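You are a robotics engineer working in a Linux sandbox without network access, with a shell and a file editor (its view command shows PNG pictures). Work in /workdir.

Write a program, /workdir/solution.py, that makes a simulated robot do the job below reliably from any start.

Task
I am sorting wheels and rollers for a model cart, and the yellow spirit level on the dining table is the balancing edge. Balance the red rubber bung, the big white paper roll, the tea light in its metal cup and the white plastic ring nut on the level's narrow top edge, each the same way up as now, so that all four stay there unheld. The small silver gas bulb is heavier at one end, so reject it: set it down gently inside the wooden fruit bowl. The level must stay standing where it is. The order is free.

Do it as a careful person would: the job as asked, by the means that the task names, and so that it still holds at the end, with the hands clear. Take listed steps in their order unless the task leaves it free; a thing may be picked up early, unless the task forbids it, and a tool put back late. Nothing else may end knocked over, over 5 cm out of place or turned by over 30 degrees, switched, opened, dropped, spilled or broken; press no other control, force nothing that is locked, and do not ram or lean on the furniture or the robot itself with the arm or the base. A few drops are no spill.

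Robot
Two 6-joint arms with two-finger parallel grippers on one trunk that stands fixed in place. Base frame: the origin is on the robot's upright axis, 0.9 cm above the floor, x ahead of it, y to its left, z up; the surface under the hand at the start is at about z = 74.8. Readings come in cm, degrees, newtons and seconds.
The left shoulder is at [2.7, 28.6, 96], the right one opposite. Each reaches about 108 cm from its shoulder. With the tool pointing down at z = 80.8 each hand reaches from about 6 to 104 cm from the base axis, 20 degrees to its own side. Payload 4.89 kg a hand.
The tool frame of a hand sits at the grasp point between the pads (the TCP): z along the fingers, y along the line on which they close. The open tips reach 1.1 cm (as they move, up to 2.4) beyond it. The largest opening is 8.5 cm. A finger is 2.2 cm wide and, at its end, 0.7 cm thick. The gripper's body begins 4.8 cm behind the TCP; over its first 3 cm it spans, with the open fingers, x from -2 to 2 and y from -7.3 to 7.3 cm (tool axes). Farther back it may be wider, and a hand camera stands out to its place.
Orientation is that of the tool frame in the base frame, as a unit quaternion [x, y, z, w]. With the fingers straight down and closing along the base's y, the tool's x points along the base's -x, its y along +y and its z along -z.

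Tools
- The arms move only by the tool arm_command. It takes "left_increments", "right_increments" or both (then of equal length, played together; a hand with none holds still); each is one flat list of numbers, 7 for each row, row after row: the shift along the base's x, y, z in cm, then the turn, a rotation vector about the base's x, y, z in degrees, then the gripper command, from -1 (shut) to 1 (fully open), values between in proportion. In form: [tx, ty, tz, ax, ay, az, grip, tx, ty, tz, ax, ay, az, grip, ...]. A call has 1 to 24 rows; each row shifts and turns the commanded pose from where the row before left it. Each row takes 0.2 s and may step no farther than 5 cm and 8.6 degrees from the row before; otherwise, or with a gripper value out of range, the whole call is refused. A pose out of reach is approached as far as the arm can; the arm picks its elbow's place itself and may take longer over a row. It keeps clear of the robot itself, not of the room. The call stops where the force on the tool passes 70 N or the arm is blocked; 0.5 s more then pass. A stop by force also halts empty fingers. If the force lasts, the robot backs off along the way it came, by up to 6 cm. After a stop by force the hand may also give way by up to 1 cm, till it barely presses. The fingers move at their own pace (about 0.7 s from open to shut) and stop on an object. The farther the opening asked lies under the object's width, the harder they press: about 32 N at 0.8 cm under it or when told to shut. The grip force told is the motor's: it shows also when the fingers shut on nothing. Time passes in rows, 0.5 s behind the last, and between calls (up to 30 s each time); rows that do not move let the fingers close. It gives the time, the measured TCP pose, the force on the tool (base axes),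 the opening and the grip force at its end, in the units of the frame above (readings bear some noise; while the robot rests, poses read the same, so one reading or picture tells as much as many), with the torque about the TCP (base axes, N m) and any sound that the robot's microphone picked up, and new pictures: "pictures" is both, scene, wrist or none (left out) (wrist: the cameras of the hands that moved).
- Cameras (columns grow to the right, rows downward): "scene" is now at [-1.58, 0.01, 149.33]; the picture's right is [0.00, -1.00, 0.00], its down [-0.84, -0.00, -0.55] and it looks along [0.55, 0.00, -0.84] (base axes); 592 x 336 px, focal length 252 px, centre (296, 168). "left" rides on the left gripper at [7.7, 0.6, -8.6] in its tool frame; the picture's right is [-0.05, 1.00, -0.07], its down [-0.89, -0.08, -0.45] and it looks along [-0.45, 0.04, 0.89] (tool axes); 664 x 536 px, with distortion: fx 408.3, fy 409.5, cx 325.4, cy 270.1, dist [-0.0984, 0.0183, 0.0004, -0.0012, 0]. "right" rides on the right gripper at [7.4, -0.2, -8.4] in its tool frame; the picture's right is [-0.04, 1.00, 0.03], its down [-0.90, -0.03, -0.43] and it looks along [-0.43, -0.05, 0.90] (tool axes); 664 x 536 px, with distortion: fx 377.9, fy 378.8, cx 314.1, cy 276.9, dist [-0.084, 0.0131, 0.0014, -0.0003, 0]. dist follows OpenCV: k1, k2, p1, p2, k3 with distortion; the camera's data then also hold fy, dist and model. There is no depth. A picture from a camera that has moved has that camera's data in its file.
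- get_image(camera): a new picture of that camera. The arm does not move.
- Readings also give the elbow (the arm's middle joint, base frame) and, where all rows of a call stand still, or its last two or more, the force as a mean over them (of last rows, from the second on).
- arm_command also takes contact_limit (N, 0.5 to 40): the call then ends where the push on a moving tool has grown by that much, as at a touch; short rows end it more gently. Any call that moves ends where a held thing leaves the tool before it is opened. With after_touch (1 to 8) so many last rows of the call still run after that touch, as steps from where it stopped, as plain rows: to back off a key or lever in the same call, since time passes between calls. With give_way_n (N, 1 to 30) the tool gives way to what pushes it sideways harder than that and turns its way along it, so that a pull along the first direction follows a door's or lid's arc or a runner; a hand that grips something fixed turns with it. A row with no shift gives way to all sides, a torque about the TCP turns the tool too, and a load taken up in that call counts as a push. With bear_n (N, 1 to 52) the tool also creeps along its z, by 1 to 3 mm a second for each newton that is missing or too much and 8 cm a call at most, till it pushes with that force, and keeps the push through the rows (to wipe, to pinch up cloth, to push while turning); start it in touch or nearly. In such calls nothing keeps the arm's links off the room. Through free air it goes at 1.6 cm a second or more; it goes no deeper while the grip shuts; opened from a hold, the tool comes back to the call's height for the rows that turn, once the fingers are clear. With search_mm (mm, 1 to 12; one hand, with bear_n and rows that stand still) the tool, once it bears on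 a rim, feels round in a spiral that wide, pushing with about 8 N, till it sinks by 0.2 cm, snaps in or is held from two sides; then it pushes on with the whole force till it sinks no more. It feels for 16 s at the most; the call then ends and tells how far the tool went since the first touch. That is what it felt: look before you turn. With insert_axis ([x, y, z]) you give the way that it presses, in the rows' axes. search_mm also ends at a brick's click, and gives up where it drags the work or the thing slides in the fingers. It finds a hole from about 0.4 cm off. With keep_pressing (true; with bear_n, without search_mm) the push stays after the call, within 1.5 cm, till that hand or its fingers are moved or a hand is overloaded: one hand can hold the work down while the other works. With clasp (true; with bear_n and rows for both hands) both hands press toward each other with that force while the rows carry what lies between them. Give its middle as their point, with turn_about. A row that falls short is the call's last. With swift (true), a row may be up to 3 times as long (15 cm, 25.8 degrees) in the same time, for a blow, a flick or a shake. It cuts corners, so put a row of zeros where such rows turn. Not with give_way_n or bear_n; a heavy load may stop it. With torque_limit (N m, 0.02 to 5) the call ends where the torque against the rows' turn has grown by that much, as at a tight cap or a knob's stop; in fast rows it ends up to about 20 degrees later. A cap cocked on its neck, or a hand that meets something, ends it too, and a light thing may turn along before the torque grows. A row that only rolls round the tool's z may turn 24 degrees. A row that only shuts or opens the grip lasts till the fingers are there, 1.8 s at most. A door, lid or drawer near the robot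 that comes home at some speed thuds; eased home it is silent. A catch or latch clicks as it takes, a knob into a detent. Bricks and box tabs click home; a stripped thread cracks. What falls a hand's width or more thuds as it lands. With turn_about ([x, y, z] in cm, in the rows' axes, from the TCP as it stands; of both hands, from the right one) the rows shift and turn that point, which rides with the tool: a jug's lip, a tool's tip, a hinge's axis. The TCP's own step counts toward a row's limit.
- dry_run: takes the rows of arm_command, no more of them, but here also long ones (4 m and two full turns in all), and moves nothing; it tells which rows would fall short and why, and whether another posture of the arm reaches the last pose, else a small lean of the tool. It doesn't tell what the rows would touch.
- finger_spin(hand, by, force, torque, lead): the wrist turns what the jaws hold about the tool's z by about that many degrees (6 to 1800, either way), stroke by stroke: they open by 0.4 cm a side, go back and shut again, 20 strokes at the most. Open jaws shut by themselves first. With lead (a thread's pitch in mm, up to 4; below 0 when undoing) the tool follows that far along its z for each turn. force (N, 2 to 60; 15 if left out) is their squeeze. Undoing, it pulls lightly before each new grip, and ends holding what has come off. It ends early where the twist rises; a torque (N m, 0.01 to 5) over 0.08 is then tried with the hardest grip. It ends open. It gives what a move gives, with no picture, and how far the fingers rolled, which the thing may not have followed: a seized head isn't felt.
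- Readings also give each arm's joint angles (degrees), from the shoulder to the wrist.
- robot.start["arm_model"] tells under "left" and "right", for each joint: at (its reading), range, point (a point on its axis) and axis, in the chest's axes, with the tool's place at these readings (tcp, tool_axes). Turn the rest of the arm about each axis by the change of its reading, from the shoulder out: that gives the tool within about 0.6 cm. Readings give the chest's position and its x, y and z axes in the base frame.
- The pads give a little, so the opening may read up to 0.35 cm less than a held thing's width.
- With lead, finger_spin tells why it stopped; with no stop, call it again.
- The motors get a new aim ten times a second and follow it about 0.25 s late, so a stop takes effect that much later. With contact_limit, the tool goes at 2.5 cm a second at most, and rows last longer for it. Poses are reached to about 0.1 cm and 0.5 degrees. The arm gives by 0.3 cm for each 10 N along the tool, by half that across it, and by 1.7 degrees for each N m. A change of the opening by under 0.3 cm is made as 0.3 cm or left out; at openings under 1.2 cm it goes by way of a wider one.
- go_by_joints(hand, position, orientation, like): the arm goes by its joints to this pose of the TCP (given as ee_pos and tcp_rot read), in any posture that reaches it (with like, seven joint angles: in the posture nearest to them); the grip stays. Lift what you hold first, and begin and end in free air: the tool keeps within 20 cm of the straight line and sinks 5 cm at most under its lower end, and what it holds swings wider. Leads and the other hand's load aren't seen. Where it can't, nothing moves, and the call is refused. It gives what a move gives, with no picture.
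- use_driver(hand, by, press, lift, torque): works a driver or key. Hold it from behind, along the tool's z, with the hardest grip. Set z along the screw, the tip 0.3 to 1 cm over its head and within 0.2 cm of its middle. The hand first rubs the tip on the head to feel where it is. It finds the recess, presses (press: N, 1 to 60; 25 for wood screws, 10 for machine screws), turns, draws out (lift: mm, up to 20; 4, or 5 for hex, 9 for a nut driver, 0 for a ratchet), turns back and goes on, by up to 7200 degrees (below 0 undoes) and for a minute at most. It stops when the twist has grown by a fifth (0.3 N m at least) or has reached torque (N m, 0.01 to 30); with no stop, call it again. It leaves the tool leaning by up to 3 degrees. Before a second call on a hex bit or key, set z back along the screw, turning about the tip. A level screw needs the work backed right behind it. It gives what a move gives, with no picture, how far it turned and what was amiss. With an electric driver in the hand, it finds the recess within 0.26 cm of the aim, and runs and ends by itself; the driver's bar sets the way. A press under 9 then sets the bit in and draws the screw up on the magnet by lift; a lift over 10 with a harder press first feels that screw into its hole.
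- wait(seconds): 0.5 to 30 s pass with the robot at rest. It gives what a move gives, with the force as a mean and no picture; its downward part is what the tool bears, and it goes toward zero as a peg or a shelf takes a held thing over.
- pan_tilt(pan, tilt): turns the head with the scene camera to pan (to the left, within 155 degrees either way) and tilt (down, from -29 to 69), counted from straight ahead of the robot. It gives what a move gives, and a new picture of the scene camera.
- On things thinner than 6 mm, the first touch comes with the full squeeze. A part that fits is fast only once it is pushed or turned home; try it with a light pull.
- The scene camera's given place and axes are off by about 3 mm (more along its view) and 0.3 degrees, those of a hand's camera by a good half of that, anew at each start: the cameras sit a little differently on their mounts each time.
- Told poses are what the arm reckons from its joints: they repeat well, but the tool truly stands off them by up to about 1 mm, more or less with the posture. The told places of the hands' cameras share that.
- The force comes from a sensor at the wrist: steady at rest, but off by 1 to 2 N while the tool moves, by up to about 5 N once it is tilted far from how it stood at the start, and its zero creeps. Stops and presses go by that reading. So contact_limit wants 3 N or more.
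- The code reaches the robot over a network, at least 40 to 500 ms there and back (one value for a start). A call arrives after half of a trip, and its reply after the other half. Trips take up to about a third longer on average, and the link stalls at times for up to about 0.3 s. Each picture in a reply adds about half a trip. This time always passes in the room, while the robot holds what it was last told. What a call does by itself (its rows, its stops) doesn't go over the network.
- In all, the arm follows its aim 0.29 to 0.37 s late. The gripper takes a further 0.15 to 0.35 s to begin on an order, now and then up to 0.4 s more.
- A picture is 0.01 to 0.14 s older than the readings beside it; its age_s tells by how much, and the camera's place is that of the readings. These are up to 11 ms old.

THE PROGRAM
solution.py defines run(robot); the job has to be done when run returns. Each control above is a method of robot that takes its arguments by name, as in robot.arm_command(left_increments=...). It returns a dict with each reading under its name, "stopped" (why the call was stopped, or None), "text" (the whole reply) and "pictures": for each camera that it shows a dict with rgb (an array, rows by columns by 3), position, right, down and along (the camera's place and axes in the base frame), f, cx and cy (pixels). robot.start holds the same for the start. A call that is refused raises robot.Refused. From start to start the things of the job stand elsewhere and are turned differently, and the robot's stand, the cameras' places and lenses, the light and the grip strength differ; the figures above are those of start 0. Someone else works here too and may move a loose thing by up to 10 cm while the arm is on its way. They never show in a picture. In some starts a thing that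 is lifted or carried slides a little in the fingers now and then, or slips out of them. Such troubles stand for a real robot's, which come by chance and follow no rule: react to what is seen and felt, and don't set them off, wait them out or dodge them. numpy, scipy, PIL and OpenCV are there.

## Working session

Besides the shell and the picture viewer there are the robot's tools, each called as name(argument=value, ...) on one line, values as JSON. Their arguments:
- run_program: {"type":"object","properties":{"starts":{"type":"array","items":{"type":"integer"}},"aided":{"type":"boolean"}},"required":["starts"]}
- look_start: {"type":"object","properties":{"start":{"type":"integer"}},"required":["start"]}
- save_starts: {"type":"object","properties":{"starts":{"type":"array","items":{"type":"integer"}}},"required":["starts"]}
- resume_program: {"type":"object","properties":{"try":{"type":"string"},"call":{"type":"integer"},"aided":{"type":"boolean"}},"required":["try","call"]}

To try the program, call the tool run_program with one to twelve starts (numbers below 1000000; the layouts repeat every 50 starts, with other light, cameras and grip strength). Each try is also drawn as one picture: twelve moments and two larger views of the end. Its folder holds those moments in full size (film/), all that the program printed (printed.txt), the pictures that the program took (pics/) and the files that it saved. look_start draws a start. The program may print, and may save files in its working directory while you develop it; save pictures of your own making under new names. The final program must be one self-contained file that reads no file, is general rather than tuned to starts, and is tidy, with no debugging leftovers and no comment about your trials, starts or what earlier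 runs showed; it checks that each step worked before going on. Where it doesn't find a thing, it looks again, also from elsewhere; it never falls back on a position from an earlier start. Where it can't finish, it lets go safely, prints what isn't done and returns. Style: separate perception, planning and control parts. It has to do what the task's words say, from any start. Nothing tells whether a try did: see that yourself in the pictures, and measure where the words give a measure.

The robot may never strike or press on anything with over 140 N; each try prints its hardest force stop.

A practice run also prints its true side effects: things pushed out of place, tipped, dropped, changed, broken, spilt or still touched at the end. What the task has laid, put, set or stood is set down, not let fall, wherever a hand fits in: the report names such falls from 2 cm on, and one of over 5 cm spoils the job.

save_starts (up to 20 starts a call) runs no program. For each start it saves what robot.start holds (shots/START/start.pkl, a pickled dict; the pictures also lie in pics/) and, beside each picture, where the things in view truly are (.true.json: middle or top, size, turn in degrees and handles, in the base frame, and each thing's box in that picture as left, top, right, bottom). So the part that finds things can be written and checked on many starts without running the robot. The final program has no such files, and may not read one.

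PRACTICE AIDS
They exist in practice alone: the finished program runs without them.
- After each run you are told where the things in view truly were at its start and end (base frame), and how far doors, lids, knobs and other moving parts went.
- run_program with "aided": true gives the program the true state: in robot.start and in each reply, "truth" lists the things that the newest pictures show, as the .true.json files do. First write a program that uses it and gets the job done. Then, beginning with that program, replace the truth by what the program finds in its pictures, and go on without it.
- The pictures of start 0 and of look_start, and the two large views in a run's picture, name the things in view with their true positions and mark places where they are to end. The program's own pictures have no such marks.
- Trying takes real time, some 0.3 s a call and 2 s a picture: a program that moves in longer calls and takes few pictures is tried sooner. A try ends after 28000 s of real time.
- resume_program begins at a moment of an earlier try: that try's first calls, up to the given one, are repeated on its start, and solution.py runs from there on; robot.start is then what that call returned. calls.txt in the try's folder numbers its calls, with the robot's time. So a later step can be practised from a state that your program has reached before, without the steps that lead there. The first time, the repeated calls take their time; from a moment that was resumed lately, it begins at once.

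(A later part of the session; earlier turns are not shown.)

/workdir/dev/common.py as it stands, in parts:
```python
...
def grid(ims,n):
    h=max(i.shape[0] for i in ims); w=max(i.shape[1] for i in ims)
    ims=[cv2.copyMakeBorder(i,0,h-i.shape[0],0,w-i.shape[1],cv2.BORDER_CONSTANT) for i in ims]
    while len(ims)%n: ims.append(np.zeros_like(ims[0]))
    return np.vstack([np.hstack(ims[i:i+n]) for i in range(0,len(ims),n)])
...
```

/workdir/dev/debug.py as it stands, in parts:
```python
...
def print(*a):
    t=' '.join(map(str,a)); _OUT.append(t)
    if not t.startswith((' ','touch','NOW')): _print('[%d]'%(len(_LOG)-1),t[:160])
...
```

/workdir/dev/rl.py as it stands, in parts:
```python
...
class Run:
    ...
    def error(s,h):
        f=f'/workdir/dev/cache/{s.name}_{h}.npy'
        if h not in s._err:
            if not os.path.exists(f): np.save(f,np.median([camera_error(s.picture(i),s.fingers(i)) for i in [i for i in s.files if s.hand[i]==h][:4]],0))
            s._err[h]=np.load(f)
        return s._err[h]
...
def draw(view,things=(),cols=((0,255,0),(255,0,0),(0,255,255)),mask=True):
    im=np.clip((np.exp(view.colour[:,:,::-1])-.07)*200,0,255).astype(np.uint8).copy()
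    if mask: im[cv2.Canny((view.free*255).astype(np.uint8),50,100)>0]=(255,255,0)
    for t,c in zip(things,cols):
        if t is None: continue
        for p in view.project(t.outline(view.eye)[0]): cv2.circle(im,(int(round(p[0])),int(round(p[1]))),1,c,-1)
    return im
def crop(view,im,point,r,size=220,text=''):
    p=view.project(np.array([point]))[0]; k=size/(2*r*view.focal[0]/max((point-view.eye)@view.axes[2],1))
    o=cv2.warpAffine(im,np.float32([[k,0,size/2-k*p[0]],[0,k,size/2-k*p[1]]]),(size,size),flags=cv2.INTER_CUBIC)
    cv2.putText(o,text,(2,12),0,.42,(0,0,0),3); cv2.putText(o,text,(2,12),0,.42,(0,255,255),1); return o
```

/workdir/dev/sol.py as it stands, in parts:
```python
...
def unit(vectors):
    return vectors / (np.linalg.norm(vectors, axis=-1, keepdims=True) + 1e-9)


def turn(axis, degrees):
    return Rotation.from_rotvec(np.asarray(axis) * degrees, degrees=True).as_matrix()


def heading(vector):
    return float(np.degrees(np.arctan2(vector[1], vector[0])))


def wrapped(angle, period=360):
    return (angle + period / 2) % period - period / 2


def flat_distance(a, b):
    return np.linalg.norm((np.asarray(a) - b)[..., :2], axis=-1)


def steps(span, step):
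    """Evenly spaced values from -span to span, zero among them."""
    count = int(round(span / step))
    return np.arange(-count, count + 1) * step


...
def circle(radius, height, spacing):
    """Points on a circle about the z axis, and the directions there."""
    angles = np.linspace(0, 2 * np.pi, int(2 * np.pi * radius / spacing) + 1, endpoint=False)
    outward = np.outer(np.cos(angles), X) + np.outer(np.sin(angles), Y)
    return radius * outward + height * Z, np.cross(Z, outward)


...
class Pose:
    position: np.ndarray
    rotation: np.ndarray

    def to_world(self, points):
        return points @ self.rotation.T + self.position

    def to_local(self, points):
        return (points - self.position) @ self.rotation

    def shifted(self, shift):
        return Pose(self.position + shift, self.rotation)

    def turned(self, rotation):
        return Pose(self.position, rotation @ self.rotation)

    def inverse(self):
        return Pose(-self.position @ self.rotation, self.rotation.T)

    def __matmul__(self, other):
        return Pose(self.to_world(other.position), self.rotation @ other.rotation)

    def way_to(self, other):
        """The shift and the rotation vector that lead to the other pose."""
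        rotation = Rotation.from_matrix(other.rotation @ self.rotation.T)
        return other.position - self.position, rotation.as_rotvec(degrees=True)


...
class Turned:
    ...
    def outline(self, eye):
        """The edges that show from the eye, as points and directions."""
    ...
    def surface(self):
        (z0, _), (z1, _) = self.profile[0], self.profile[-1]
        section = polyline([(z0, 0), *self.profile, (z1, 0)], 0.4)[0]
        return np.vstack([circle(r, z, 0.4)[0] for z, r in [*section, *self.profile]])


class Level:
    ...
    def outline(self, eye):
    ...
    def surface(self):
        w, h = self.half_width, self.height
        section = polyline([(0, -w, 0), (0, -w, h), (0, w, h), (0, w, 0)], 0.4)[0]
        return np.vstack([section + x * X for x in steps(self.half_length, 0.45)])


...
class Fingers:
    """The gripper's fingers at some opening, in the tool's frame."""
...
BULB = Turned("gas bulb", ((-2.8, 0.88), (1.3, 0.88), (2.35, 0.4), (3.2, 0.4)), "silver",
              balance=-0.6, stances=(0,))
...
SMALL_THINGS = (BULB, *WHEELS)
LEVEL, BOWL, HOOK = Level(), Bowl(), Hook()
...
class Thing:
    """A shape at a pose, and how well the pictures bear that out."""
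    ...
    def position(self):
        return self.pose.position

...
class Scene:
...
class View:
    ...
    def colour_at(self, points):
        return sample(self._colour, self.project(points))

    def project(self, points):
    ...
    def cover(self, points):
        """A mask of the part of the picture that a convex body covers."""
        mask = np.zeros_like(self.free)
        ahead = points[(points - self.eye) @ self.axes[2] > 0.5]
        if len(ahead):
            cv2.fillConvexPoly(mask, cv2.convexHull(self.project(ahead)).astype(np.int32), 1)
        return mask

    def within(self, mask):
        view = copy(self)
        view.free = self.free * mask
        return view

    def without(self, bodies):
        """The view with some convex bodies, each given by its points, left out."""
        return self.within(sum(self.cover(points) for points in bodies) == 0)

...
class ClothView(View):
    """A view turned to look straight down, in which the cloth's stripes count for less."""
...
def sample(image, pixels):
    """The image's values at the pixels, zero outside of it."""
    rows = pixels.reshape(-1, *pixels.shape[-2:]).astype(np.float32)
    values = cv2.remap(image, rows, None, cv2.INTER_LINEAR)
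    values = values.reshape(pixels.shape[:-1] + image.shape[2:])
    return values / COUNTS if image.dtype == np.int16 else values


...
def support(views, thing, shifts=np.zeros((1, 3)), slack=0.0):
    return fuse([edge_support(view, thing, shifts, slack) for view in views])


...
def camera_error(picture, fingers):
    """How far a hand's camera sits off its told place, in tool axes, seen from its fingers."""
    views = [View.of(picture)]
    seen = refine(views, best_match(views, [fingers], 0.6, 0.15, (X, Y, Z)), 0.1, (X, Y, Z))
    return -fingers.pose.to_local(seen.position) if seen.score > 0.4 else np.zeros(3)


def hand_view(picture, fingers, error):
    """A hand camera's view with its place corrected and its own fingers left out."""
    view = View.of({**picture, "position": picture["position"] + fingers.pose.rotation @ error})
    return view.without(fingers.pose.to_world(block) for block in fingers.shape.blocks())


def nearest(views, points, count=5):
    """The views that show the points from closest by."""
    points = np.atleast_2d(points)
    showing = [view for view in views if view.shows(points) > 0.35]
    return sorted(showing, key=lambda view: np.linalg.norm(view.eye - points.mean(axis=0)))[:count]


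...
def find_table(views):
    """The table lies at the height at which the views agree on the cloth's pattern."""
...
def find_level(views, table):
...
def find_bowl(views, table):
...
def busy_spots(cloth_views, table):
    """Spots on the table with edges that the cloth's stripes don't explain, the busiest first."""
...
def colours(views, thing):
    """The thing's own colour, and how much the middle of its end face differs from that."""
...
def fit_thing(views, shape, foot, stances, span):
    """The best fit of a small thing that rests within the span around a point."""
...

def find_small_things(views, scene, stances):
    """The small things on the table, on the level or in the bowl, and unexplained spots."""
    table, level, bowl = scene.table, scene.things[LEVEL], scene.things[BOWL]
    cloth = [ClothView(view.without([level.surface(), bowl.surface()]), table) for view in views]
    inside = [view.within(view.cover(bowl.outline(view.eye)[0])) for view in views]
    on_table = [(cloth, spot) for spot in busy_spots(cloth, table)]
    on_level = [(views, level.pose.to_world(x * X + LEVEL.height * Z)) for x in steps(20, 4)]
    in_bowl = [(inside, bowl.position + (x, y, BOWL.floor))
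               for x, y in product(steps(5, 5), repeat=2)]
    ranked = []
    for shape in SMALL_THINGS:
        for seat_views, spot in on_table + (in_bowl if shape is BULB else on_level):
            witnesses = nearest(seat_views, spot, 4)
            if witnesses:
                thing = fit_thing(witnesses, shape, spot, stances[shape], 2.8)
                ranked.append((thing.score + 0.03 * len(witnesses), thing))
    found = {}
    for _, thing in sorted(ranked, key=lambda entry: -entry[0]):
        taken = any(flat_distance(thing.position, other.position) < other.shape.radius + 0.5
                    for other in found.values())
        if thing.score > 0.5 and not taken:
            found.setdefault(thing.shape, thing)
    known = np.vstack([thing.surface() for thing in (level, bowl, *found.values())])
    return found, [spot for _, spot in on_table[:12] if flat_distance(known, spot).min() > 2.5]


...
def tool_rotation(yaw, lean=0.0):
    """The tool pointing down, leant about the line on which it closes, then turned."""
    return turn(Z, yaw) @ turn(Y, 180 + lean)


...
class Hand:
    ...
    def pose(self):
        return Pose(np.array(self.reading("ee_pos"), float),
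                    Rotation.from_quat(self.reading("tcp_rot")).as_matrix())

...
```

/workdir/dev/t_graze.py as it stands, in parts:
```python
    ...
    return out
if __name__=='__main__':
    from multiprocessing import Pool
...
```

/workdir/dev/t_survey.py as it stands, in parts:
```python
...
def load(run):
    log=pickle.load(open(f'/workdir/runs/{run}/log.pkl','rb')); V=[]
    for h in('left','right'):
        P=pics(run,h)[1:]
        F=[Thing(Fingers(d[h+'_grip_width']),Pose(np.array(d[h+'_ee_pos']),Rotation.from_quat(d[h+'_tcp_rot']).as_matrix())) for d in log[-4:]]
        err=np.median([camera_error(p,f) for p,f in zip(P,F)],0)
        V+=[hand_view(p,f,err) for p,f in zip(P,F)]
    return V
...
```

```bash
cd /workdir/dev; cat > ur.py <<'E'
"""unaided runs: views rebuilt from pictures alone"""
from rl import *
import json
def cam(p): return Pose(np.array(p['position'],float),Rotation.from_matrix(np.array([p['right'],p['down'],p['along']],float).T).as_matrix())
class URun:
    def __init__(s,name):
        s.name=name; s.F=[f for f in sorted(glob.glob(f'/workdir/runs/{name}/pics/*.png')) if '/000_' not in f]
        s.mount={}; s._err={}
        for h,i,spot in(('right',0,(45,-8)),('left',4,(45,45))):
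            s.mount[h]=Pose(np.r_[spot,120.],tool_rotation(0,15)).inverse()@cam(s.picture(i))
    def hand(s,i): return 'left' if 'left' in s.F[i] else 'right'
    def picture(s,i):
        d=json.load(open(s.F[i].replace('.png','.json'))); d['position']=np.array(d['position']); d['rgb']=cv2.imread(s.F[i])[:,:,::-1].copy(); return d
    def fingers(s,i,w=8.5): return Thing(Fingers(w),cam(s.picture(i))@s.mount[s.hand(i)].inverse())
    def error(s,h):
        f=f'/workdir/dev/cache/{s.name}_{h}.npy'
        if not os.path.exists(f): np.save(f,np.median([camera_error(s.picture(i),s.fingers(i)) for i in range(8) if s.hand(i)==h],0))
        return np.load(f)
    def view(s,i,w=8.5): return hand_view(s.picture(i),s.fingers(i,w),s.error(s.hand(i)))
E
cat > t_244.py <<'E'
from ur import *
true=Thing(BULB,Pose(np.array([63.3,17.3,75.8]),turn(Z,40-90)@turn(Y,90)))
ims=[]
for name,k in(('020_start44',0),('020_start44',10),('026_start244',0),('026_start244',10),('026_start244',20)):
    R=URun(name); V=[R.view(i) for i in range(k,k+10)]
    tb=find_table(V[:8]); lv=find_level(V[:8],tb); bw=find_bowl(V[:8],tb)
    cloth=[ClothView(v.without([lv.surface(),bw.surface()]),tb) for v in V]
    S=busy_spots(cloth,tb); d=flat_distance(S,true.position); print(name,k,'spot rank',d.argmin(),'of',len(S),'d %.1f'%d.min())
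    W=nearest(cloth,true.foot,4); f=fit_thing(W,BULB,S[d.argmin()] if d.min()<3 else true.foot,(0,),2.8)
    print('  fit',(f.position-true.position).round(2),'a %.0f'%wrapped(heading(f.axis)-heading(true.axis)),'score %.2f raw %.2f'%(f.score,support(W,f)[0]),'runs on',support(W,f,np.outer((-1,1),f.axis)*6).round(2),colours(W,f).round(2),[round(float(support([w],f)[0]),2) for w in W])
    ims+=[crop(w,draw(w,mask=False),true.position,7,240,f'{name} {k}') for w in W]
    ims+=[crop(w,cv2.cvtColor(np.uint8(w.oddness/4096*255),cv2.COLOR_GRAY2BGR),true.position,7,240) for w in W]
cv2.imwrite('/tmp/a.png',grid(ims,8))
E
python3 t_244.py
```

```text
020_start44 0 spot rank 3 of 22 d 0.3
  fit [ 0.81  0.13 -0.12] a 173 score 0.50 raw 0.52 runs on [0.1  0.08] [-0.58 -0.73 -0.8   0.03] [0.51, 0.49, 0.44, 0.55]
020_start44 10 spot rank 3 of 25 d 0.3
  fit [ 0.61  0.48 -0.12] a 173 score 0.50 raw 0.52 runs on [0.1 0.1] [-0.64 -0.79 -0.85  0.03] [0.56, 0.53, 0.33, 0.48]
026_start244 0 spot rank 5 of 25 d 0.2
  fit [ 0.97  0.24 -0.17] a 174 score 0.49 raw 0.50 runs on [0.1  0.09] [-0.64 -0.72 -0.79  0.02] [0.49, 0.53, 0.34, 0.49]
026_start244 10 spot rank 3 of 25 d 0.3
  fit [ 0.44  0.96 -0.17] a 171 score 0.49 raw 0.50 runs on [0.1  0.09] [-0.77 -0.87 -0.94  0.04] [0.49, 0.51, 0.27, 0.49]
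026_start244 20 spot rank 3 of 24 d 0.3
  fit [ 0.75  0.42 -0.17] a 174 score 0.47 raw 0.49 runs on [0.1  0.08] [-0.65 -0.76 -0.84  0.04] [0.48, 0.52, 0.46, 0.37]
```

View /tmp/a.png

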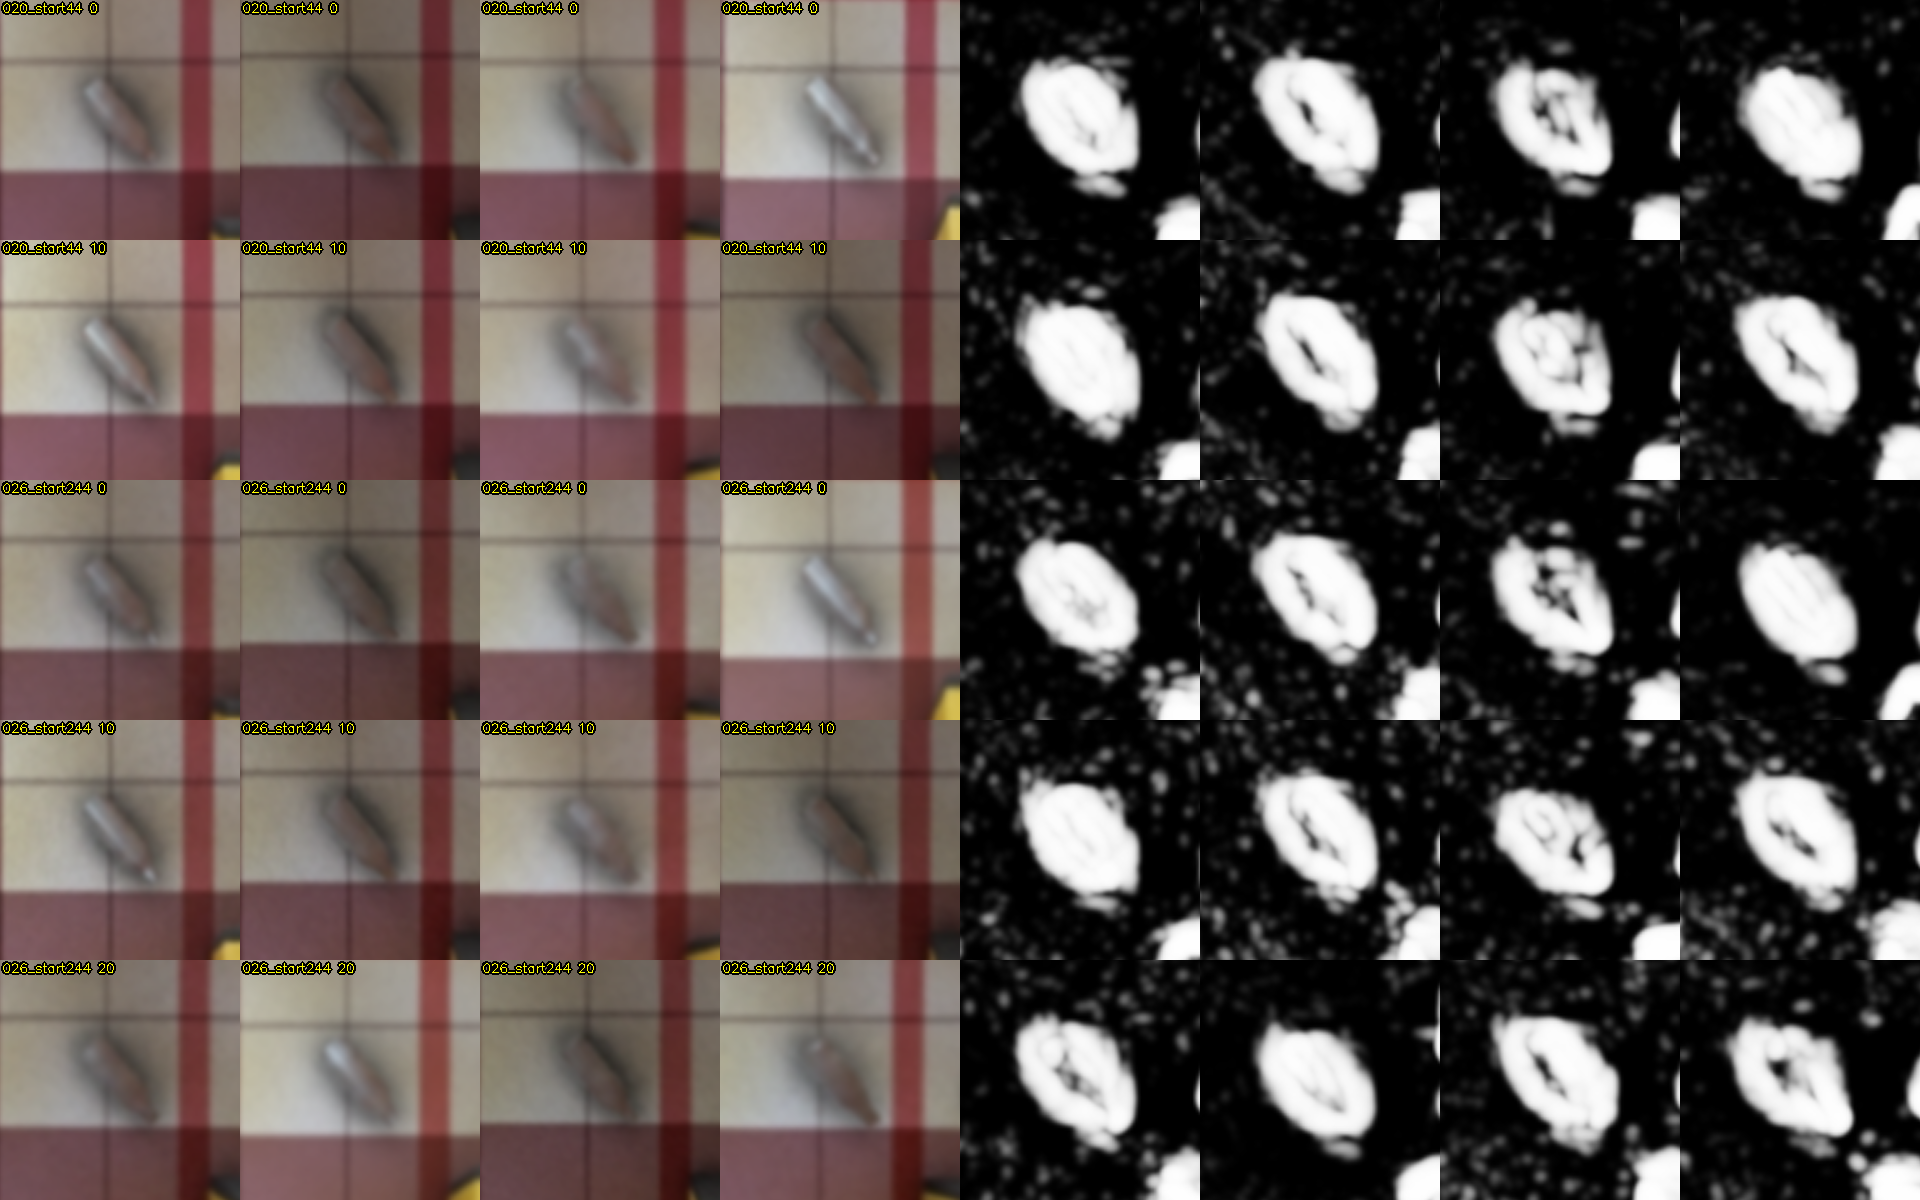

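```bash
cd /workdir/dev; grep "gas bulb" ../runs/021_start44/out.txt; cat > t_margin.py <<'E'
from ur import *
cv2.setNumThreads(1)
import sol,inspect
src=inspect.getsource(find_small_things).replace("    found = {}\n","    return ranked\n    found = {}\n")
g=dict(vars(sol)); exec(src,g); ranked_of=g['find_small_things']
def go(a):
    name,last=a; f=f'cache/margin_{name}_{last}.pkl'
    if os.path.exists(f): return
    R=URun(name); n=len(R.F); V=[R.view(i) for i in (range(n-10,n) if last else range(10))]
    tb=find_table(V[:8]); lv=find_level(V[:8],tb); bw=find_bowl(V[:8],tb)
    if not(lv and bw): print('none',a); return
    r=ranked_of(V,Scene(tb,{LEVEL:lv,BOWL:bw},[]),{s:s.stances for s in SMALL_THINGS})
    pickle.dump([(k,t.shape.name,t.position,t.pose.rotation,t.score) for k,t in r],open(f,'wb'))
names=[os.path.basename(f) for p in('015','018','019','020','026') for f in sorted(glob.glob(f'/workdir/runs/{p}_*'))]
if __name__=='__main__':
    from multiprocessing import Pool
    Pool(2).map(go,[(n,k) for k in(0,1) for n in names],1)
E
time timeout 560 python3 t_margin.py; ls cache/margin* | wc -l
```

```text
      gas bulb e[ 0.81  0.13 -0.02] a173 sc0.52 tilt 90/0
  [26] plan_transfer: gas bulb left lean 10 at [-4.   0.   1.2] (2.4s)
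  [28] track: gas bulb e[ 0.03 -0.02 -0.02] a-0 sc0.71 tilt 90/0 (0.1s)
  [30] track: gas bulb e[-0.01 -0.02 -0.02] a1 sc0.65 tilt 90/0 (0.1s)
  [37] track_load: moved [ 0.   -0.   -0.02] gas bulb e[-0.03 -0.13  0.05] a-0 sc0.53 tilt 90/0 w1.71 (0.0s)
  [39] track_load: moved [-0.  0.  0.] gas bulb e[ 0.07 -0.04  0.06] a-0 sc0.62 tilt 90/0 w1.71 (0.0s)
  [44] track: gas bulb e[-0.   -0.01  0.  ] a0 sc0.80 tilt 90/18 (0.1s)
      gas bulb e[-0.05 -0.07  0.08] a1 sc0.75 tilt 90/18
86
real	9m20.014s
user	0m0.541s
sys	0m0.117s
```

```bash
cd /workdir/dev; pkill -f t_margin.py; time timeout 560 python3 t_margin.py; cat > t_margin2.py <<'E'
from t_margin import *
for last in(0,1):
    S={s.name:[] for s in SMALL_THINGS}
    for n in names:
        f=f'cache/margin_{n}_{last}.pkl'
        if not os.path.exists(f): print('no',f); continue
        r=sorted(pickle.load(open(f,'rb')),key=lambda e:-e[0]); found={}
        for k,nm,p,rot,sc in r:
            if sc>0.3 and not any(flat_distance(p,q[0])<SH[o].radius+.5 for o,q in found.items()): found.setdefault(nm,(p,sc))
        for nm,(p,sc) in found.items():
            F=[(e[4],e[2]) for e in r if e[1]==nm and not any(flat_distance(e[2],q[0])<(SH[o].radius+.5 if o!=nm else 4) for o,q in found.items())]
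            b=max(F,key=lambda e:e[0]); near=min(found,key=lambda o:flat_distance(found[o][0],b[1]))
            S[nm].append((sc,b[0],n,b[1].round(),near if flat_distance(found[near][0],b[1])<5 else ''))
    for nm,A in S.items():
        print(last,nm,len(A),'true lowest',[(round(a[0],2),a[2][4:]) for a in sorted(A,key=lambda a:a[0])[:6]],'median %.2f'%np.median([a[0] for a in A]))
        print('     false highest',[(round(float(a[1]),2),a[2][9:],a[3].tolist(),a[4]) for a in sorted(A,key=lambda a:-a[1])[:5]],'median %.2f'%np.median([a[1] for a in A]),'min gap %.2f'%min(a[0]-a[1] for a in A))
E
python3 t_margin2.py | sed 's/np.float64//g'
```

```text
0 gas bulb 60 true lowest [((0.49), 'start244'), ((0.5), 'start44'), ((0.52), 'start65'), ((0.56), 'start67'), ((0.56), 'start78'), ((0.57), 'start64')] median 0.67
     false highest [(0.56, '330', [106.0, -29.0, 76.0], ''), (0.54, '49', [48.0, 32.0, 76.0], ''), (0.53, '78', [107.0, -28.0, 76.0], ''), (0.53, '64', [53.0, 33.0, 77.0], ''), (0.53, '68', [101.0, -27.0, 76.0], '')] median 0.46 min gap 0.01
0 ring nut 60 true lowest [(0.69, 'start42'), (0.74, 'start342'), (0.74, 'start60'), (0.74, 'start87'), (0.76, 'start82'), (0.76, 'start35')] median 0.83
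     false highest [(0.49, '48', [79.0, 16.0, 75.0], ''), (0.49, '60', [52.0, 4.0, 76.0], 'gas bulb'), (0.48, '87', [78.0, 12.0, 77.0], ''), (0.47, '44', [73.0, 17.0, 75.0], ''), (0.47, '82', [75.0, 25.0, 76.0], '')] median 0.40 min gap 0.25
0 tea light 60 true lowest [(0.72, 'start69'), (0.72, 'start48'), (0.73, 'start45'), (0.74, 'start47'), (0.74, 'start317'), (0.75, 'start38')] median 0.80
     false highest [(0.57, '78', [68.0, 13.0, 76.0], ''), (0.54, '48', [79.0, 16.0, 76.0], ''), (0.51, '38', [60.0, 1.0, 76.0], ''), (0.5, '82', [75.0, 25.0, 76.0], ''), (0.49, '244', [73.0, 17.0, 76.0], '')] median 0.44 min gap 0.18
0 rubber bung 60 true lowest [(0.64, 'start67'), (0.64, 'start83'), (0.65, 'start57'), (0.67, 'start30'), (0.67, 'start40'), (0.68, 'start81')] median 0.74
     false highest [(0.44, '317', [77.0, 4.0, 77.0], ''), (0.44, '67', [78.0, 4.0, 77.0], ''), (0.43, '86', [78.0, 11.0, 77.0], ''), (0.41, '79', [83.0, 6.0, 78.0], ''), (0.39, '39', [83.0, 10.0, 78.0], '')] median 0.28 min gap 0.20
0 paper roll 60 true lowest [(0.69, 'start84'), (0.77, 'start317'), (0.78, 'start67'), (0.78, 'start326'), (0.79, 'start70'), (0.79, 'start39')] median 0.84
     false highest [(0.36, '40', [78.0, -11.0, 83.0], ''), (0.36, '46', [66.0, 2.0, 82.0], ''), (0.36, '74', [80.0, -6.0, 82.0], ''), (0.36, '313', [78.0, -19.0, 82.0], ''), (0.35, '38', [60.0, -1.0, 83.0], '')] median 0.32 min gap 0.44
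1 gas bulb 60 true lowest [((0.54), 'start244'), ((0.63), 'start64'), ((0.69), 'start47'), ((0.69), 'start41'), ((0.69), 'start40'), ((0.7), 'start81')] median 0.74
     false highest [(0.56, '330', [106.0, -29.0, 76.0], ''), (0.54, '30', [106.0, -29.0, 76.0], ''), (0.54, '68', [101.0, -27.0, 76.0], ''), (0.53, '39', [95.0, 18.0, 78.0], ''), (0.53, '62', [107.0, -20.0, 77.0], '')] median 0.46 min gap 0.04
1 ring nut 60 true lowest [(0.76, 'start47'), (0.76, 'start61'), (0.77, 'start347'), (0.78, 'start58'), (0.79, 'start62'), (0.79, 'start59')] median 0.83
     false highest [(0.5, '48', [79.0, 16.0, 75.0], ''), (0.49, '87', [78.0, 12.0, 77.0], ''), (0.48, '66', [80.0, 14.0, 77.0], ''), (0.47, '66', [80.0, 14.0, 77.0], ''), (0.47, '44', [73.0, 17.0, 75.0], '')] median 0.40 min gap 0.32
1 tea light 60 true lowest [(0.69, 'start77'), (0.72, 'start86'), (0.76, 'start84'), (0.77, 'start62'), (0.77, 'start47'), (0.77, 'start57')] median 0.81
     false highest [(0.49, '57', [73.0, -3.0, 82.0], 'rubber bung'), (0.49, '47', [71.0, -4.0, 83.0], 'rubber bung'), (0.48, '82', [75.0, 25.0, 76.0], ''), (0.48, '244', [73.0, 17.0, 76.0], ''), (0.47, '71', [82.0, 23.0, 76.0], '')] median 0.42 min gap 0.28
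1 rubber bung 60 true lowest [(0.65, 'start48'), (0.66, 'start45'), (0.67, 'start317'), (0.67, 'start69'), (0.68, 'start42'), (0.68, 'start326')] median 0.72
     false highest [(0.47, '66', [81.0, 13.0, 77.0], ''), (0.43, '67', [78.0, 4.0, 77.0], ''), (0.43, '317', [78.0, 4.0, 77.0], ''), (0.4, '58', [82.0, 20.0, 77.0], ''), (0.39, '79', [83.0, 6.0, 78.0], '')] median 0.28 min gap 0.24
1 paper roll 60 true lowest [(0.74, 'start45'), (0.75, 'start63'), (0.77, 'start69'), (0.8, 'start317'), (0.81, 'start67'), (0.81, 'start60')] median 0.84
     false highest [(0.36, '66', [74.0, -26.0, 83.0], ''), (0.36, '66', [74.0, -26.0, 83.0], ''), (0.36, '70', [68.0, -18.0, 82.0], ''), (0.35, '49', [71.0, -34.0, 83.0], 'ring nut'), (0.35, '46', [66.0, 1.0, 82.0], 'ring nut')] median 0.33 min gap 0.45
real	3m34.434s
user	6m54.197s
sys	0m7.027s
```

```bash
cd /workdir/dev; cat > t_cand.py <<'E'
"""cache small views around all bulb candidates"""
from t_margin import *
def small(w,p,r=11):
    c=w.project(np.array([p]))[0]; k=int(r*w.focal[0]/((p-w.eye)@w.axes[2]))+4
    x0,y0=int(c[0])-k,int(c[1])-k
    M=np.float32([[1,0,-x0],[0,1,-y0]]); cut=lambda im: cv2.warpAffine(im,M,(2*k,2*k),flags=cv2.INTER_NEAREST)
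    v=copy(w); v.centre=(w.centre[0]-x0,w.centre[1]-y0); v.free=cut(w.free); v._colour=cut(w._colour); v._edges={}
    if hasattr(w,'oddness'): v.oddness=cut(w.oddness)
    return v
def go(a):
    name,last=a; f=f'cache/cand_{name}_{last}.pkl'
    if os.path.exists(f): return
    r=sorted(pickle.load(open(f'cache/margin_{name}_{last}.pkl','rb')),key=lambda e:-e[0]); found={}
    for k,nm,p,rot,sc in r:
        if sc>0.3 and not any(flat_distance(p,q[0])<SH[o].radius+.5 for o,q in found.items()): found.setdefault(nm,(p,sc))
    R=URun(name); n=len(R.F); V=[R.view(i) for i in (range(n-10,n) if last else range(10))]
    tb=find_table(V[:8]); lv=find_level(V[:8],tb); bw=find_bowl(V[:8],tb)
    cloth=[ClothView(v.without([lv.surface(),bw.surface()]),tb) for v in V]; inside=[v.within(v.cover(bw.outline(v.eye)[0])) for v in V]
    out=[]
    for k,nm,p,rot,sc in r:
        if nm!='gas bulb' or sc<0.36 or any(flat_distance(p,o[0])<1 for o in out): continue
        inb=p[2]>tb.height+1.5; near=min(found,key=lambda o:flat_distance(found[o][0],p)); d=flat_distance(found[near][0],p)
        if near!=nm and d<SH[near].radius+.5: continue
        label='true' if near==nm and d<1e-6 else 'dup' if near==nm and d<4 else 'bowl' if inb else 'table'
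        out.append((p,rot,sc,label,inb,[small(w,p) for w in nearest(inside if inb else cloth,p-0.88*Z,4)]))
    pickle.dump(out,open(f,'wb'))
def cands():
    for last in(0,1):
        for n in names:
            for p,rot,sc,label,inb,W in pickle.load(open(f'cache/cand_{n}_{last}.pkl','rb')):
                if W: yield n[9:]+'/%d'%last,Thing(BULB,Pose(p,rot),1.,sc),label,inb,W
if __name__=='__main__':
    from multiprocessing import Pool
    Pool(2).map(go,[(n,k) for k in(0,1) for n in names],1)
    C=list(cands()); T=sorted([c for c in C if c[2]=='true'],key=lambda c:c[1].score)[:10]; F=sorted([c for c in C if c[2] in('bowl','table')],key=lambda c:-c[1].score)[:50]
    ims=[]
    for n,t,l,inb,W in T+F:
        w=W[0]; o=crop(w,draw(w,mask=False),t.position,8,195,'%s %s %.2f w%d x%.0f'%(n,l,t.score,len(W),t.position[0]))
        p=w.project(np.array([t.position]))[0]; k=195/(2*8*w.focal[0]/((t.position-w.eye)@w.axes[2]))
        for q in (w.project(t.outline(w.eye)[0][:50:2])-p)*k+97.5: cv2.circle(o,(int(round(q[0])),int(round(q[1]))),0,(0,255,0),-1)
        ims.append(o)
    cv2.imwrite('/tmp/a.png',grid(ims,10))
E
time python3 t_cand.py
```

```text
real	2m49.382s
user	5m20.470s
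sys	0m10.263s
```

View /tmp/a.png

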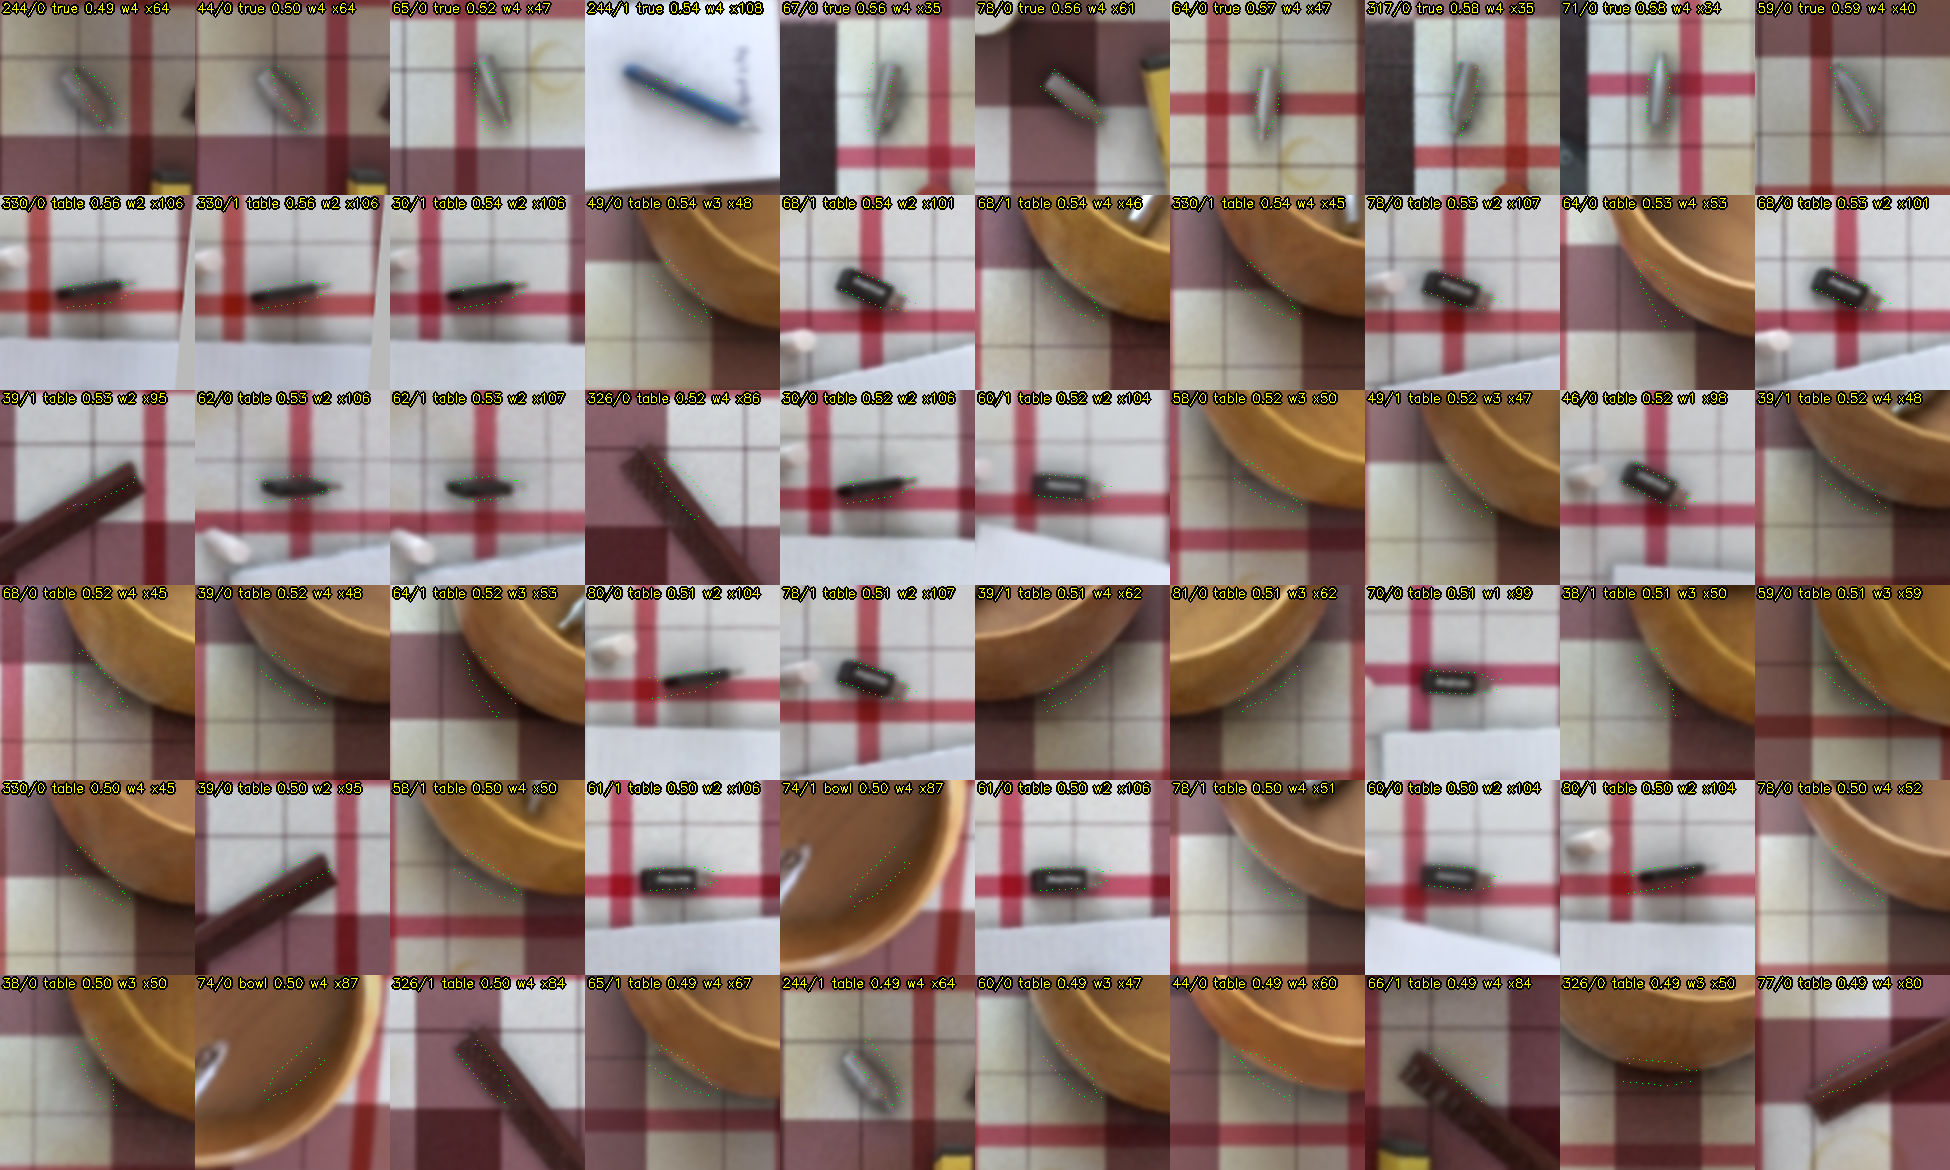

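```bash
cd /workdir/dev; cat > t_feat.py <<'E'
from t_cand import *
def profile(w,t,span):
    aside=unit(np.cross(Z,t.axis))
    P=t.pose.to_world(BULB.balance*Z)+steps(span,0.1)[:,None,None]*aside+steps(1.5,0.25)[:,None]*t.axis
    return np.median(w.colour_at(P).mean(-1),axis=1), sample(w.free,w.project(P)).min(axis=1)
def feats(t,W):
    *c,contrast=colours(W,t); o=dict(raw=support(W,t)[0],old=t.score,runs=support(W,t,np.outer((-1,1),t.axis)*6).max(),light=np.mean(c),tint=np.ptp(c),blue=c[2]-c[0],contrast=contrast,n=len(W))
    for span in(1.0,1.5,2.0):
        R=[];Q=[]
        for w in W:
            p,fr=profile(w,t,span); d=np.diff(p)*fr[1:]*fr[:-1]; R.append((np.abs(d).sum()-abs(d.sum()))/2); Q.append(abs(d.sum())/(np.abs(d).sum()+1e-6))
        o['rev%.1f'%span]=np.mean(R); o['one%.1f'%span]=np.mean(Q)
    return o
if __name__=='__main__':
    D=[]
    for n,t,l,inb,W in cands():
        if n=='244/1': l='true' if flat_distance(t.position,(63.3,17.3,0))<2 else 'table' if not inb else l
        if l=='true': l+='_bowl' if inb else '_table'
        if l=='table' and t.position[0]>96: l='far'
        D.append((n,l,t.position,feats(t,W)))
    pickle.dump(D,open('cache/feat.pkl','wb'))
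    for k in D[0][3]:
        print(k)
        for l in('true_table','true_bowl','table','far','bowl'):
            A=[f[k] for n,ll,p,f in D if ll==l and f['old']>0.42]; print('   %-10s %3d'%(l,len(A)),np.percentile(A,(0,5,25,50,75,95,100)).round(2))
E
python3 t_feat.py
```

```text
raw
   true_table  61 [0.5  0.53 0.62 0.67 0.71 0.74 0.76]
   true_bowl   59 [0.63 0.69 0.73 0.75 0.76 0.77 0.78]
   table      181 [0.35 0.43 0.45 0.5  0.57 0.63 0.66]
   far         30 [0.42 0.43 0.5  0.53 0.55 0.6  0.69]
   bowl        14 [0.59 0.6  0.61 0.62 0.63 0.71 0.71]
old
   true_table  61 [0.49 0.52 0.62 0.67 0.71 0.74 0.76]
   true_bowl   59 [0.63 0.69 0.73 0.74 0.75 0.77 0.78]
   table      181 [0.42 0.42 0.43 0.45 0.47 0.52 0.54]
   far         30 [0.42 0.42 0.44 0.5  0.53 0.55 0.56]
   bowl        14 [0.42 0.42 0.43 0.44 0.45 0.5  0.5 ]
runs
   true_table  61 [0.04 0.05 0.06 0.11 0.13 0.16 0.19]
   true_bowl   59 [0.06 0.07 0.09 0.12 0.16 0.2  0.29]
   table      181 [0.07 0.1  0.13 0.17 0.24 0.45 0.56]
   far         30 [0.06 0.06 0.09 0.15 0.18 0.24 0.45]
   bowl        14 [0.25 0.27 0.29 0.35 0.37 0.47 0.47]
light
   true_table  61 [-0.88 -0.66 -0.33 -0.22 -0.08  0.09  0.18]
   true_bowl   59 [-0.78 -0.67 -0.53 -0.48 -0.42 -0.34 -0.28]
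   table      181 [-1.79 -1.51 -1.04 -0.85 -0.57 -0.37 -0.17]
   far         30 [-1.29 -1.25 -1.06 -0.7  -0.46 -0.17 -0.15]
   bowl        14 [-1.36 -1.29 -0.99 -0.93 -0.79 -0.6  -0.47]
tint
   true_table  61 [0.01 0.01 0.04 0.06 0.1  0.15 0.22]
   true_bowl   59 [0.   0.01 0.03 0.06 0.08 0.16 0.3 ]
   table      181 [0.01 0.06 0.12 0.23 0.32 0.5  0.72]
   far         30 [0.01 0.01 0.02 0.04 0.09 0.26 0.63]
   bowl        14 [0.2  0.31 0.53 0.63 0.68 0.79 0.86]
blue
   true_table  61 [-0.22 -0.15  0.01  0.05  0.08  0.12  0.14]
   true_bowl   59 [-0.3  -0.16 -0.08 -0.06 -0.02  0.01  0.02]
   table      181 [-0.72 -0.5  -0.32 -0.23 -0.12 -0.06  0.02]
   far         30 [-0.24 -0.19 -0.07 -0.03  0.    0.05  0.63]
   bowl        14 [-0.86 -0.79 -0.68 -0.63 -0.53 -0.31 -0.2 ]
contrast
   true_table  61 [0.01 0.02 0.02 0.03 0.03 0.05 0.06]
   true_bowl   59 [0.01 0.02 0.02 0.03 0.03 0.05 0.06]
   table      181 [0.01 0.01 0.02 0.03 0.04 0.07 0.1 ]
   far         30 [0.01 0.02 0.02 0.05 0.12 0.18 0.24]
   bowl        14 [0.01 0.01 0.01 0.02 0.04 0.05 0.07]
n
   true_table  61 [4. 4. 4. 4. 4. 4. 4.]
   true_bowl   59 [4. 4. 4. 4. 4. 4. 4.]
   table      181 [2. 2. 3. 4. 4. 4. 4.]
   far         30 [1.   1.45 2.   2.   2.   4.   4.  ]
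   bowl        14 [4. 4. 4. 4. 4. 4. 4.]
rev1.0
   true_table  61 [0.08 0.16 0.3  0.47 0.64 0.85 0.95]
   true_bowl   59 [0.44 0.5  0.59 0.68 0.8  0.9  0.92]
   table      181 [0.   0.   0.01 0.05 0.18 0.3  0.42]
   far         30 [0.   0.1  0.18 0.5  0.68 0.98 1.16]
   bowl        14 [0.   0.   0.   0.05 0.17 0.31 0.32]
one1.0
   true_table  61 [0.08 0.1  0.18 0.25 0.44 0.65 0.8 ]
   true_bowl   59 [0.05 0.07 0.08 0.1  0.12 0.2  0.23]
   table      181 [0.06 0.33 0.49 0.73 0.92 1.   1.  ]
   far         30 [0.01 0.06 0.14 0.26 0.46 0.79 1.  ]
   bowl        14 [0.08 0.11 0.21 0.75 0.94 1.   1.  ]
rev1.5
   true_table  61 [0.12 0.26 0.38 0.62 0.8  1.16 1.47]
   true_bowl   59 [0.59 0.61 0.75 0.87 1.01 1.11 1.23]
   table      181 [0.   0.   0.01 0.05 0.22 0.34 0.74]
   far         30 [0.   0.12 0.4  0.75 0.98 1.36 1.6 ]
   bowl        14 [0.   0.   0.02 0.09 0.24 0.39 0.47]
one1.5
   true_table  61 [0.02 0.05 0.13 0.2  0.4  0.56 0.69]
   true_bowl   59 [0.03 0.04 0.05 0.07 0.08 0.13 0.19]
   table      181 [0.02 0.27 0.54 0.75 0.93 1.   1.  ]
   far         30 [0.01 0.05 0.14 0.18 0.29 0.71 1.  ]
   bowl        14 [0.07 0.09 0.13 0.66 0.83 0.97 0.98]
rev2.0
   true_table  61 [0.24 0.35 0.6  0.79 0.98 1.3  1.61]
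   true_bowl   59 [0.72 0.77 0.88 1.02 1.19 1.32 1.45]
   table      181 [0.   0.   0.02 0.06 0.24 0.43 0.93]
   far         30 [0.03 0.16 0.48 0.9  1.11 1.46 1.77]
   bowl        14 [0.03 0.03 0.06 0.17 0.27 0.43 0.51]
one2.0
   true_table  61 [0.01 0.03 0.09 0.15 0.27 0.39 0.44]
   true_bowl   59 [0.01 0.02 0.04 0.06 0.07 0.1  0.17]
   table      181 [0.03 0.23 0.53 0.73 0.92 0.99 1.  ]
   far         30 [0.04 0.05 0.11 0.17 0.25 0.65 0.96]
   bowl        14 [0.03 0.04 0.07 0.47 0.59 0.84 0.88]
```

```bash
cd /workdir/dev; cat > t_feat2.py <<'E'
from t_feat import *
def feats2(t,W):
    *c,contrast=colours(W,t); o=dict(raw=support(W,t)[0],old=t.score,runs=support(W,t,np.outer((-1,1),t.axis)*6).max(),tint=np.ptp(c),contrast=contrast,n=len(W))
    A=[]
    for w in W:
        p,fr=profile(w,t,2.0); d=np.diff(p); dm=d*fr[1:]*fr[:-1]
        A.append([abs(d.sum())/(np.abs(d).sum()+1e-6),abs(dm.sum())/(np.abs(dm).sum()+1e-6),min(p[0],p[-1])-p.min(),min(p[0],p[-1])-p[12:-12].mean(),(np.abs(d).sum()-abs(d.sum()))/2,p[12:-12].min(), abs(p-p[::-1]).mean()/p.std()])
    o.update(zip(('one','onem','dip','dark','rev','min','asym'),np.mean(A,0))); return o
D=[]
for n,t,l,inb,W in cands():
    if n=='244/1': l='true' if flat_distance(t.position,(63.3,17.3,0))<2 else 'table' if not inb else l
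    if l=='true': l+='_bowl' if inb else '_table'
    if l=='table' and t.position[0]>96: l='far'
    D.append((n,l,t.position,feats2(t,W)))
pickle.dump(D,open('cache/feat.pkl','wb'))
for k in list(D[0][3])[6:]:
    print(k)
    for l in('true_table','true_bowl','table','far','bowl'):
        A=[f[k] for n,ll,p,f in D if ll==l and f['old']>0.45]; print('   %-10s %3d'%(l,len(A)),np.percentile(A,(0,5,25,50,75,95,100)).round(2))
E
python3 t_feat2.py
```

```text
one
   true_table  61 [0.01 0.03 0.09 0.15 0.29 0.39 0.49]
   true_bowl   59 [0.01 0.02 0.04 0.06 0.07 0.1  0.17]
   table       80 [0.05 0.1  0.32 0.46 0.56 0.89 0.99]
   far         21 [0.04 0.05 0.09 0.1  0.16 0.25 0.26]
   bowl         4 [0.06 0.14 0.47 0.68 0.76 0.78 0.78]
onem
   true_table  61 [0.01 0.03 0.09 0.15 0.27 0.39 0.44]
   true_bowl   59 [0.01 0.02 0.04 0.06 0.07 0.1  0.17]
   table       80 [0.13 0.28 0.63 0.82 0.93 1.   1.  ]
   far         21 [0.04 0.05 0.1  0.16 0.2  0.53 0.56]
   bowl         4 [0.06 0.14 0.47 0.71 0.84 0.87 0.88]
dip
   true_table  61 [0.03 0.11 0.19 0.22 0.28 0.43 0.45]
   true_bowl   59 [0.16 0.19 0.24 0.28 0.31 0.36 0.41]
   table       80 [0.   0.02 0.09 0.15 0.32 0.62 0.65]
   far         21 [0.24 0.37 0.48 0.78 0.86 0.98 1.05]
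   bowl         4 [0.04 0.05 0.05 0.07 0.11 0.14 0.15]
dark
   true_table  61 [-0.85 -0.78 -0.64 -0.42 -0.25  0.13  0.19]
   true_bowl   59 [-0.59 -0.54 -0.47 -0.36 -0.29 -0.18 -0.12]
   table       80 [-0.87 -0.63 -0.12 -0.02  0.15  0.4   0.49]
   far         21 [-0.02  0.    0.16  0.44  0.66  0.7   0.74]
   bowl         4 [-0.12 -0.12 -0.11 -0.08 -0.03  0.04  0.05]
rev
   true_table  61 [0.27 0.35 0.62 0.79 0.99 1.3  1.61]
   true_bowl   59 [0.72 0.77 0.88 1.02 1.19 1.32 1.45]
   table       80 [0.   0.06 0.18 0.25 0.42 0.63 0.66]
   far         21 [0.31 0.7  0.93 1.1  1.29 1.57 1.77]
   bowl         4 [0.05 0.05 0.05 0.07 0.14 0.25 0.27]
min
   true_table  61 [-1.18 -1.   -0.85 -0.75 -0.65 -0.5  -0.45]
   true_bowl   59 [-1.19 -1.16 -1.07 -1.   -0.94 -0.86 -0.71]
   table       80 [-1.85 -1.65 -1.2  -0.94 -0.83 -0.51 -0.37]
   far         21 [-1.44 -1.37 -1.32 -1.25 -1.18 -0.68 -0.22]
   bowl         4 [-1.11 -1.11 -1.11 -1.09 -1.   -0.84 -0.8 ]
asym
   true_table  61 [0.48 0.5  0.8  1.08 1.46 1.71 1.73]
   true_bowl   59 [0.37 0.41 0.54 0.62 0.67 0.86 1.17]
   table       80 [0.56 0.73 1.1  1.35 1.62 1.81 1.9 ]
   far         21 [0.25 0.38 0.56 0.88 1.11 1.24 1.27]
   bowl         4 [0.77 0.91 1.49 1.74 1.76 1.77 1.77]
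```

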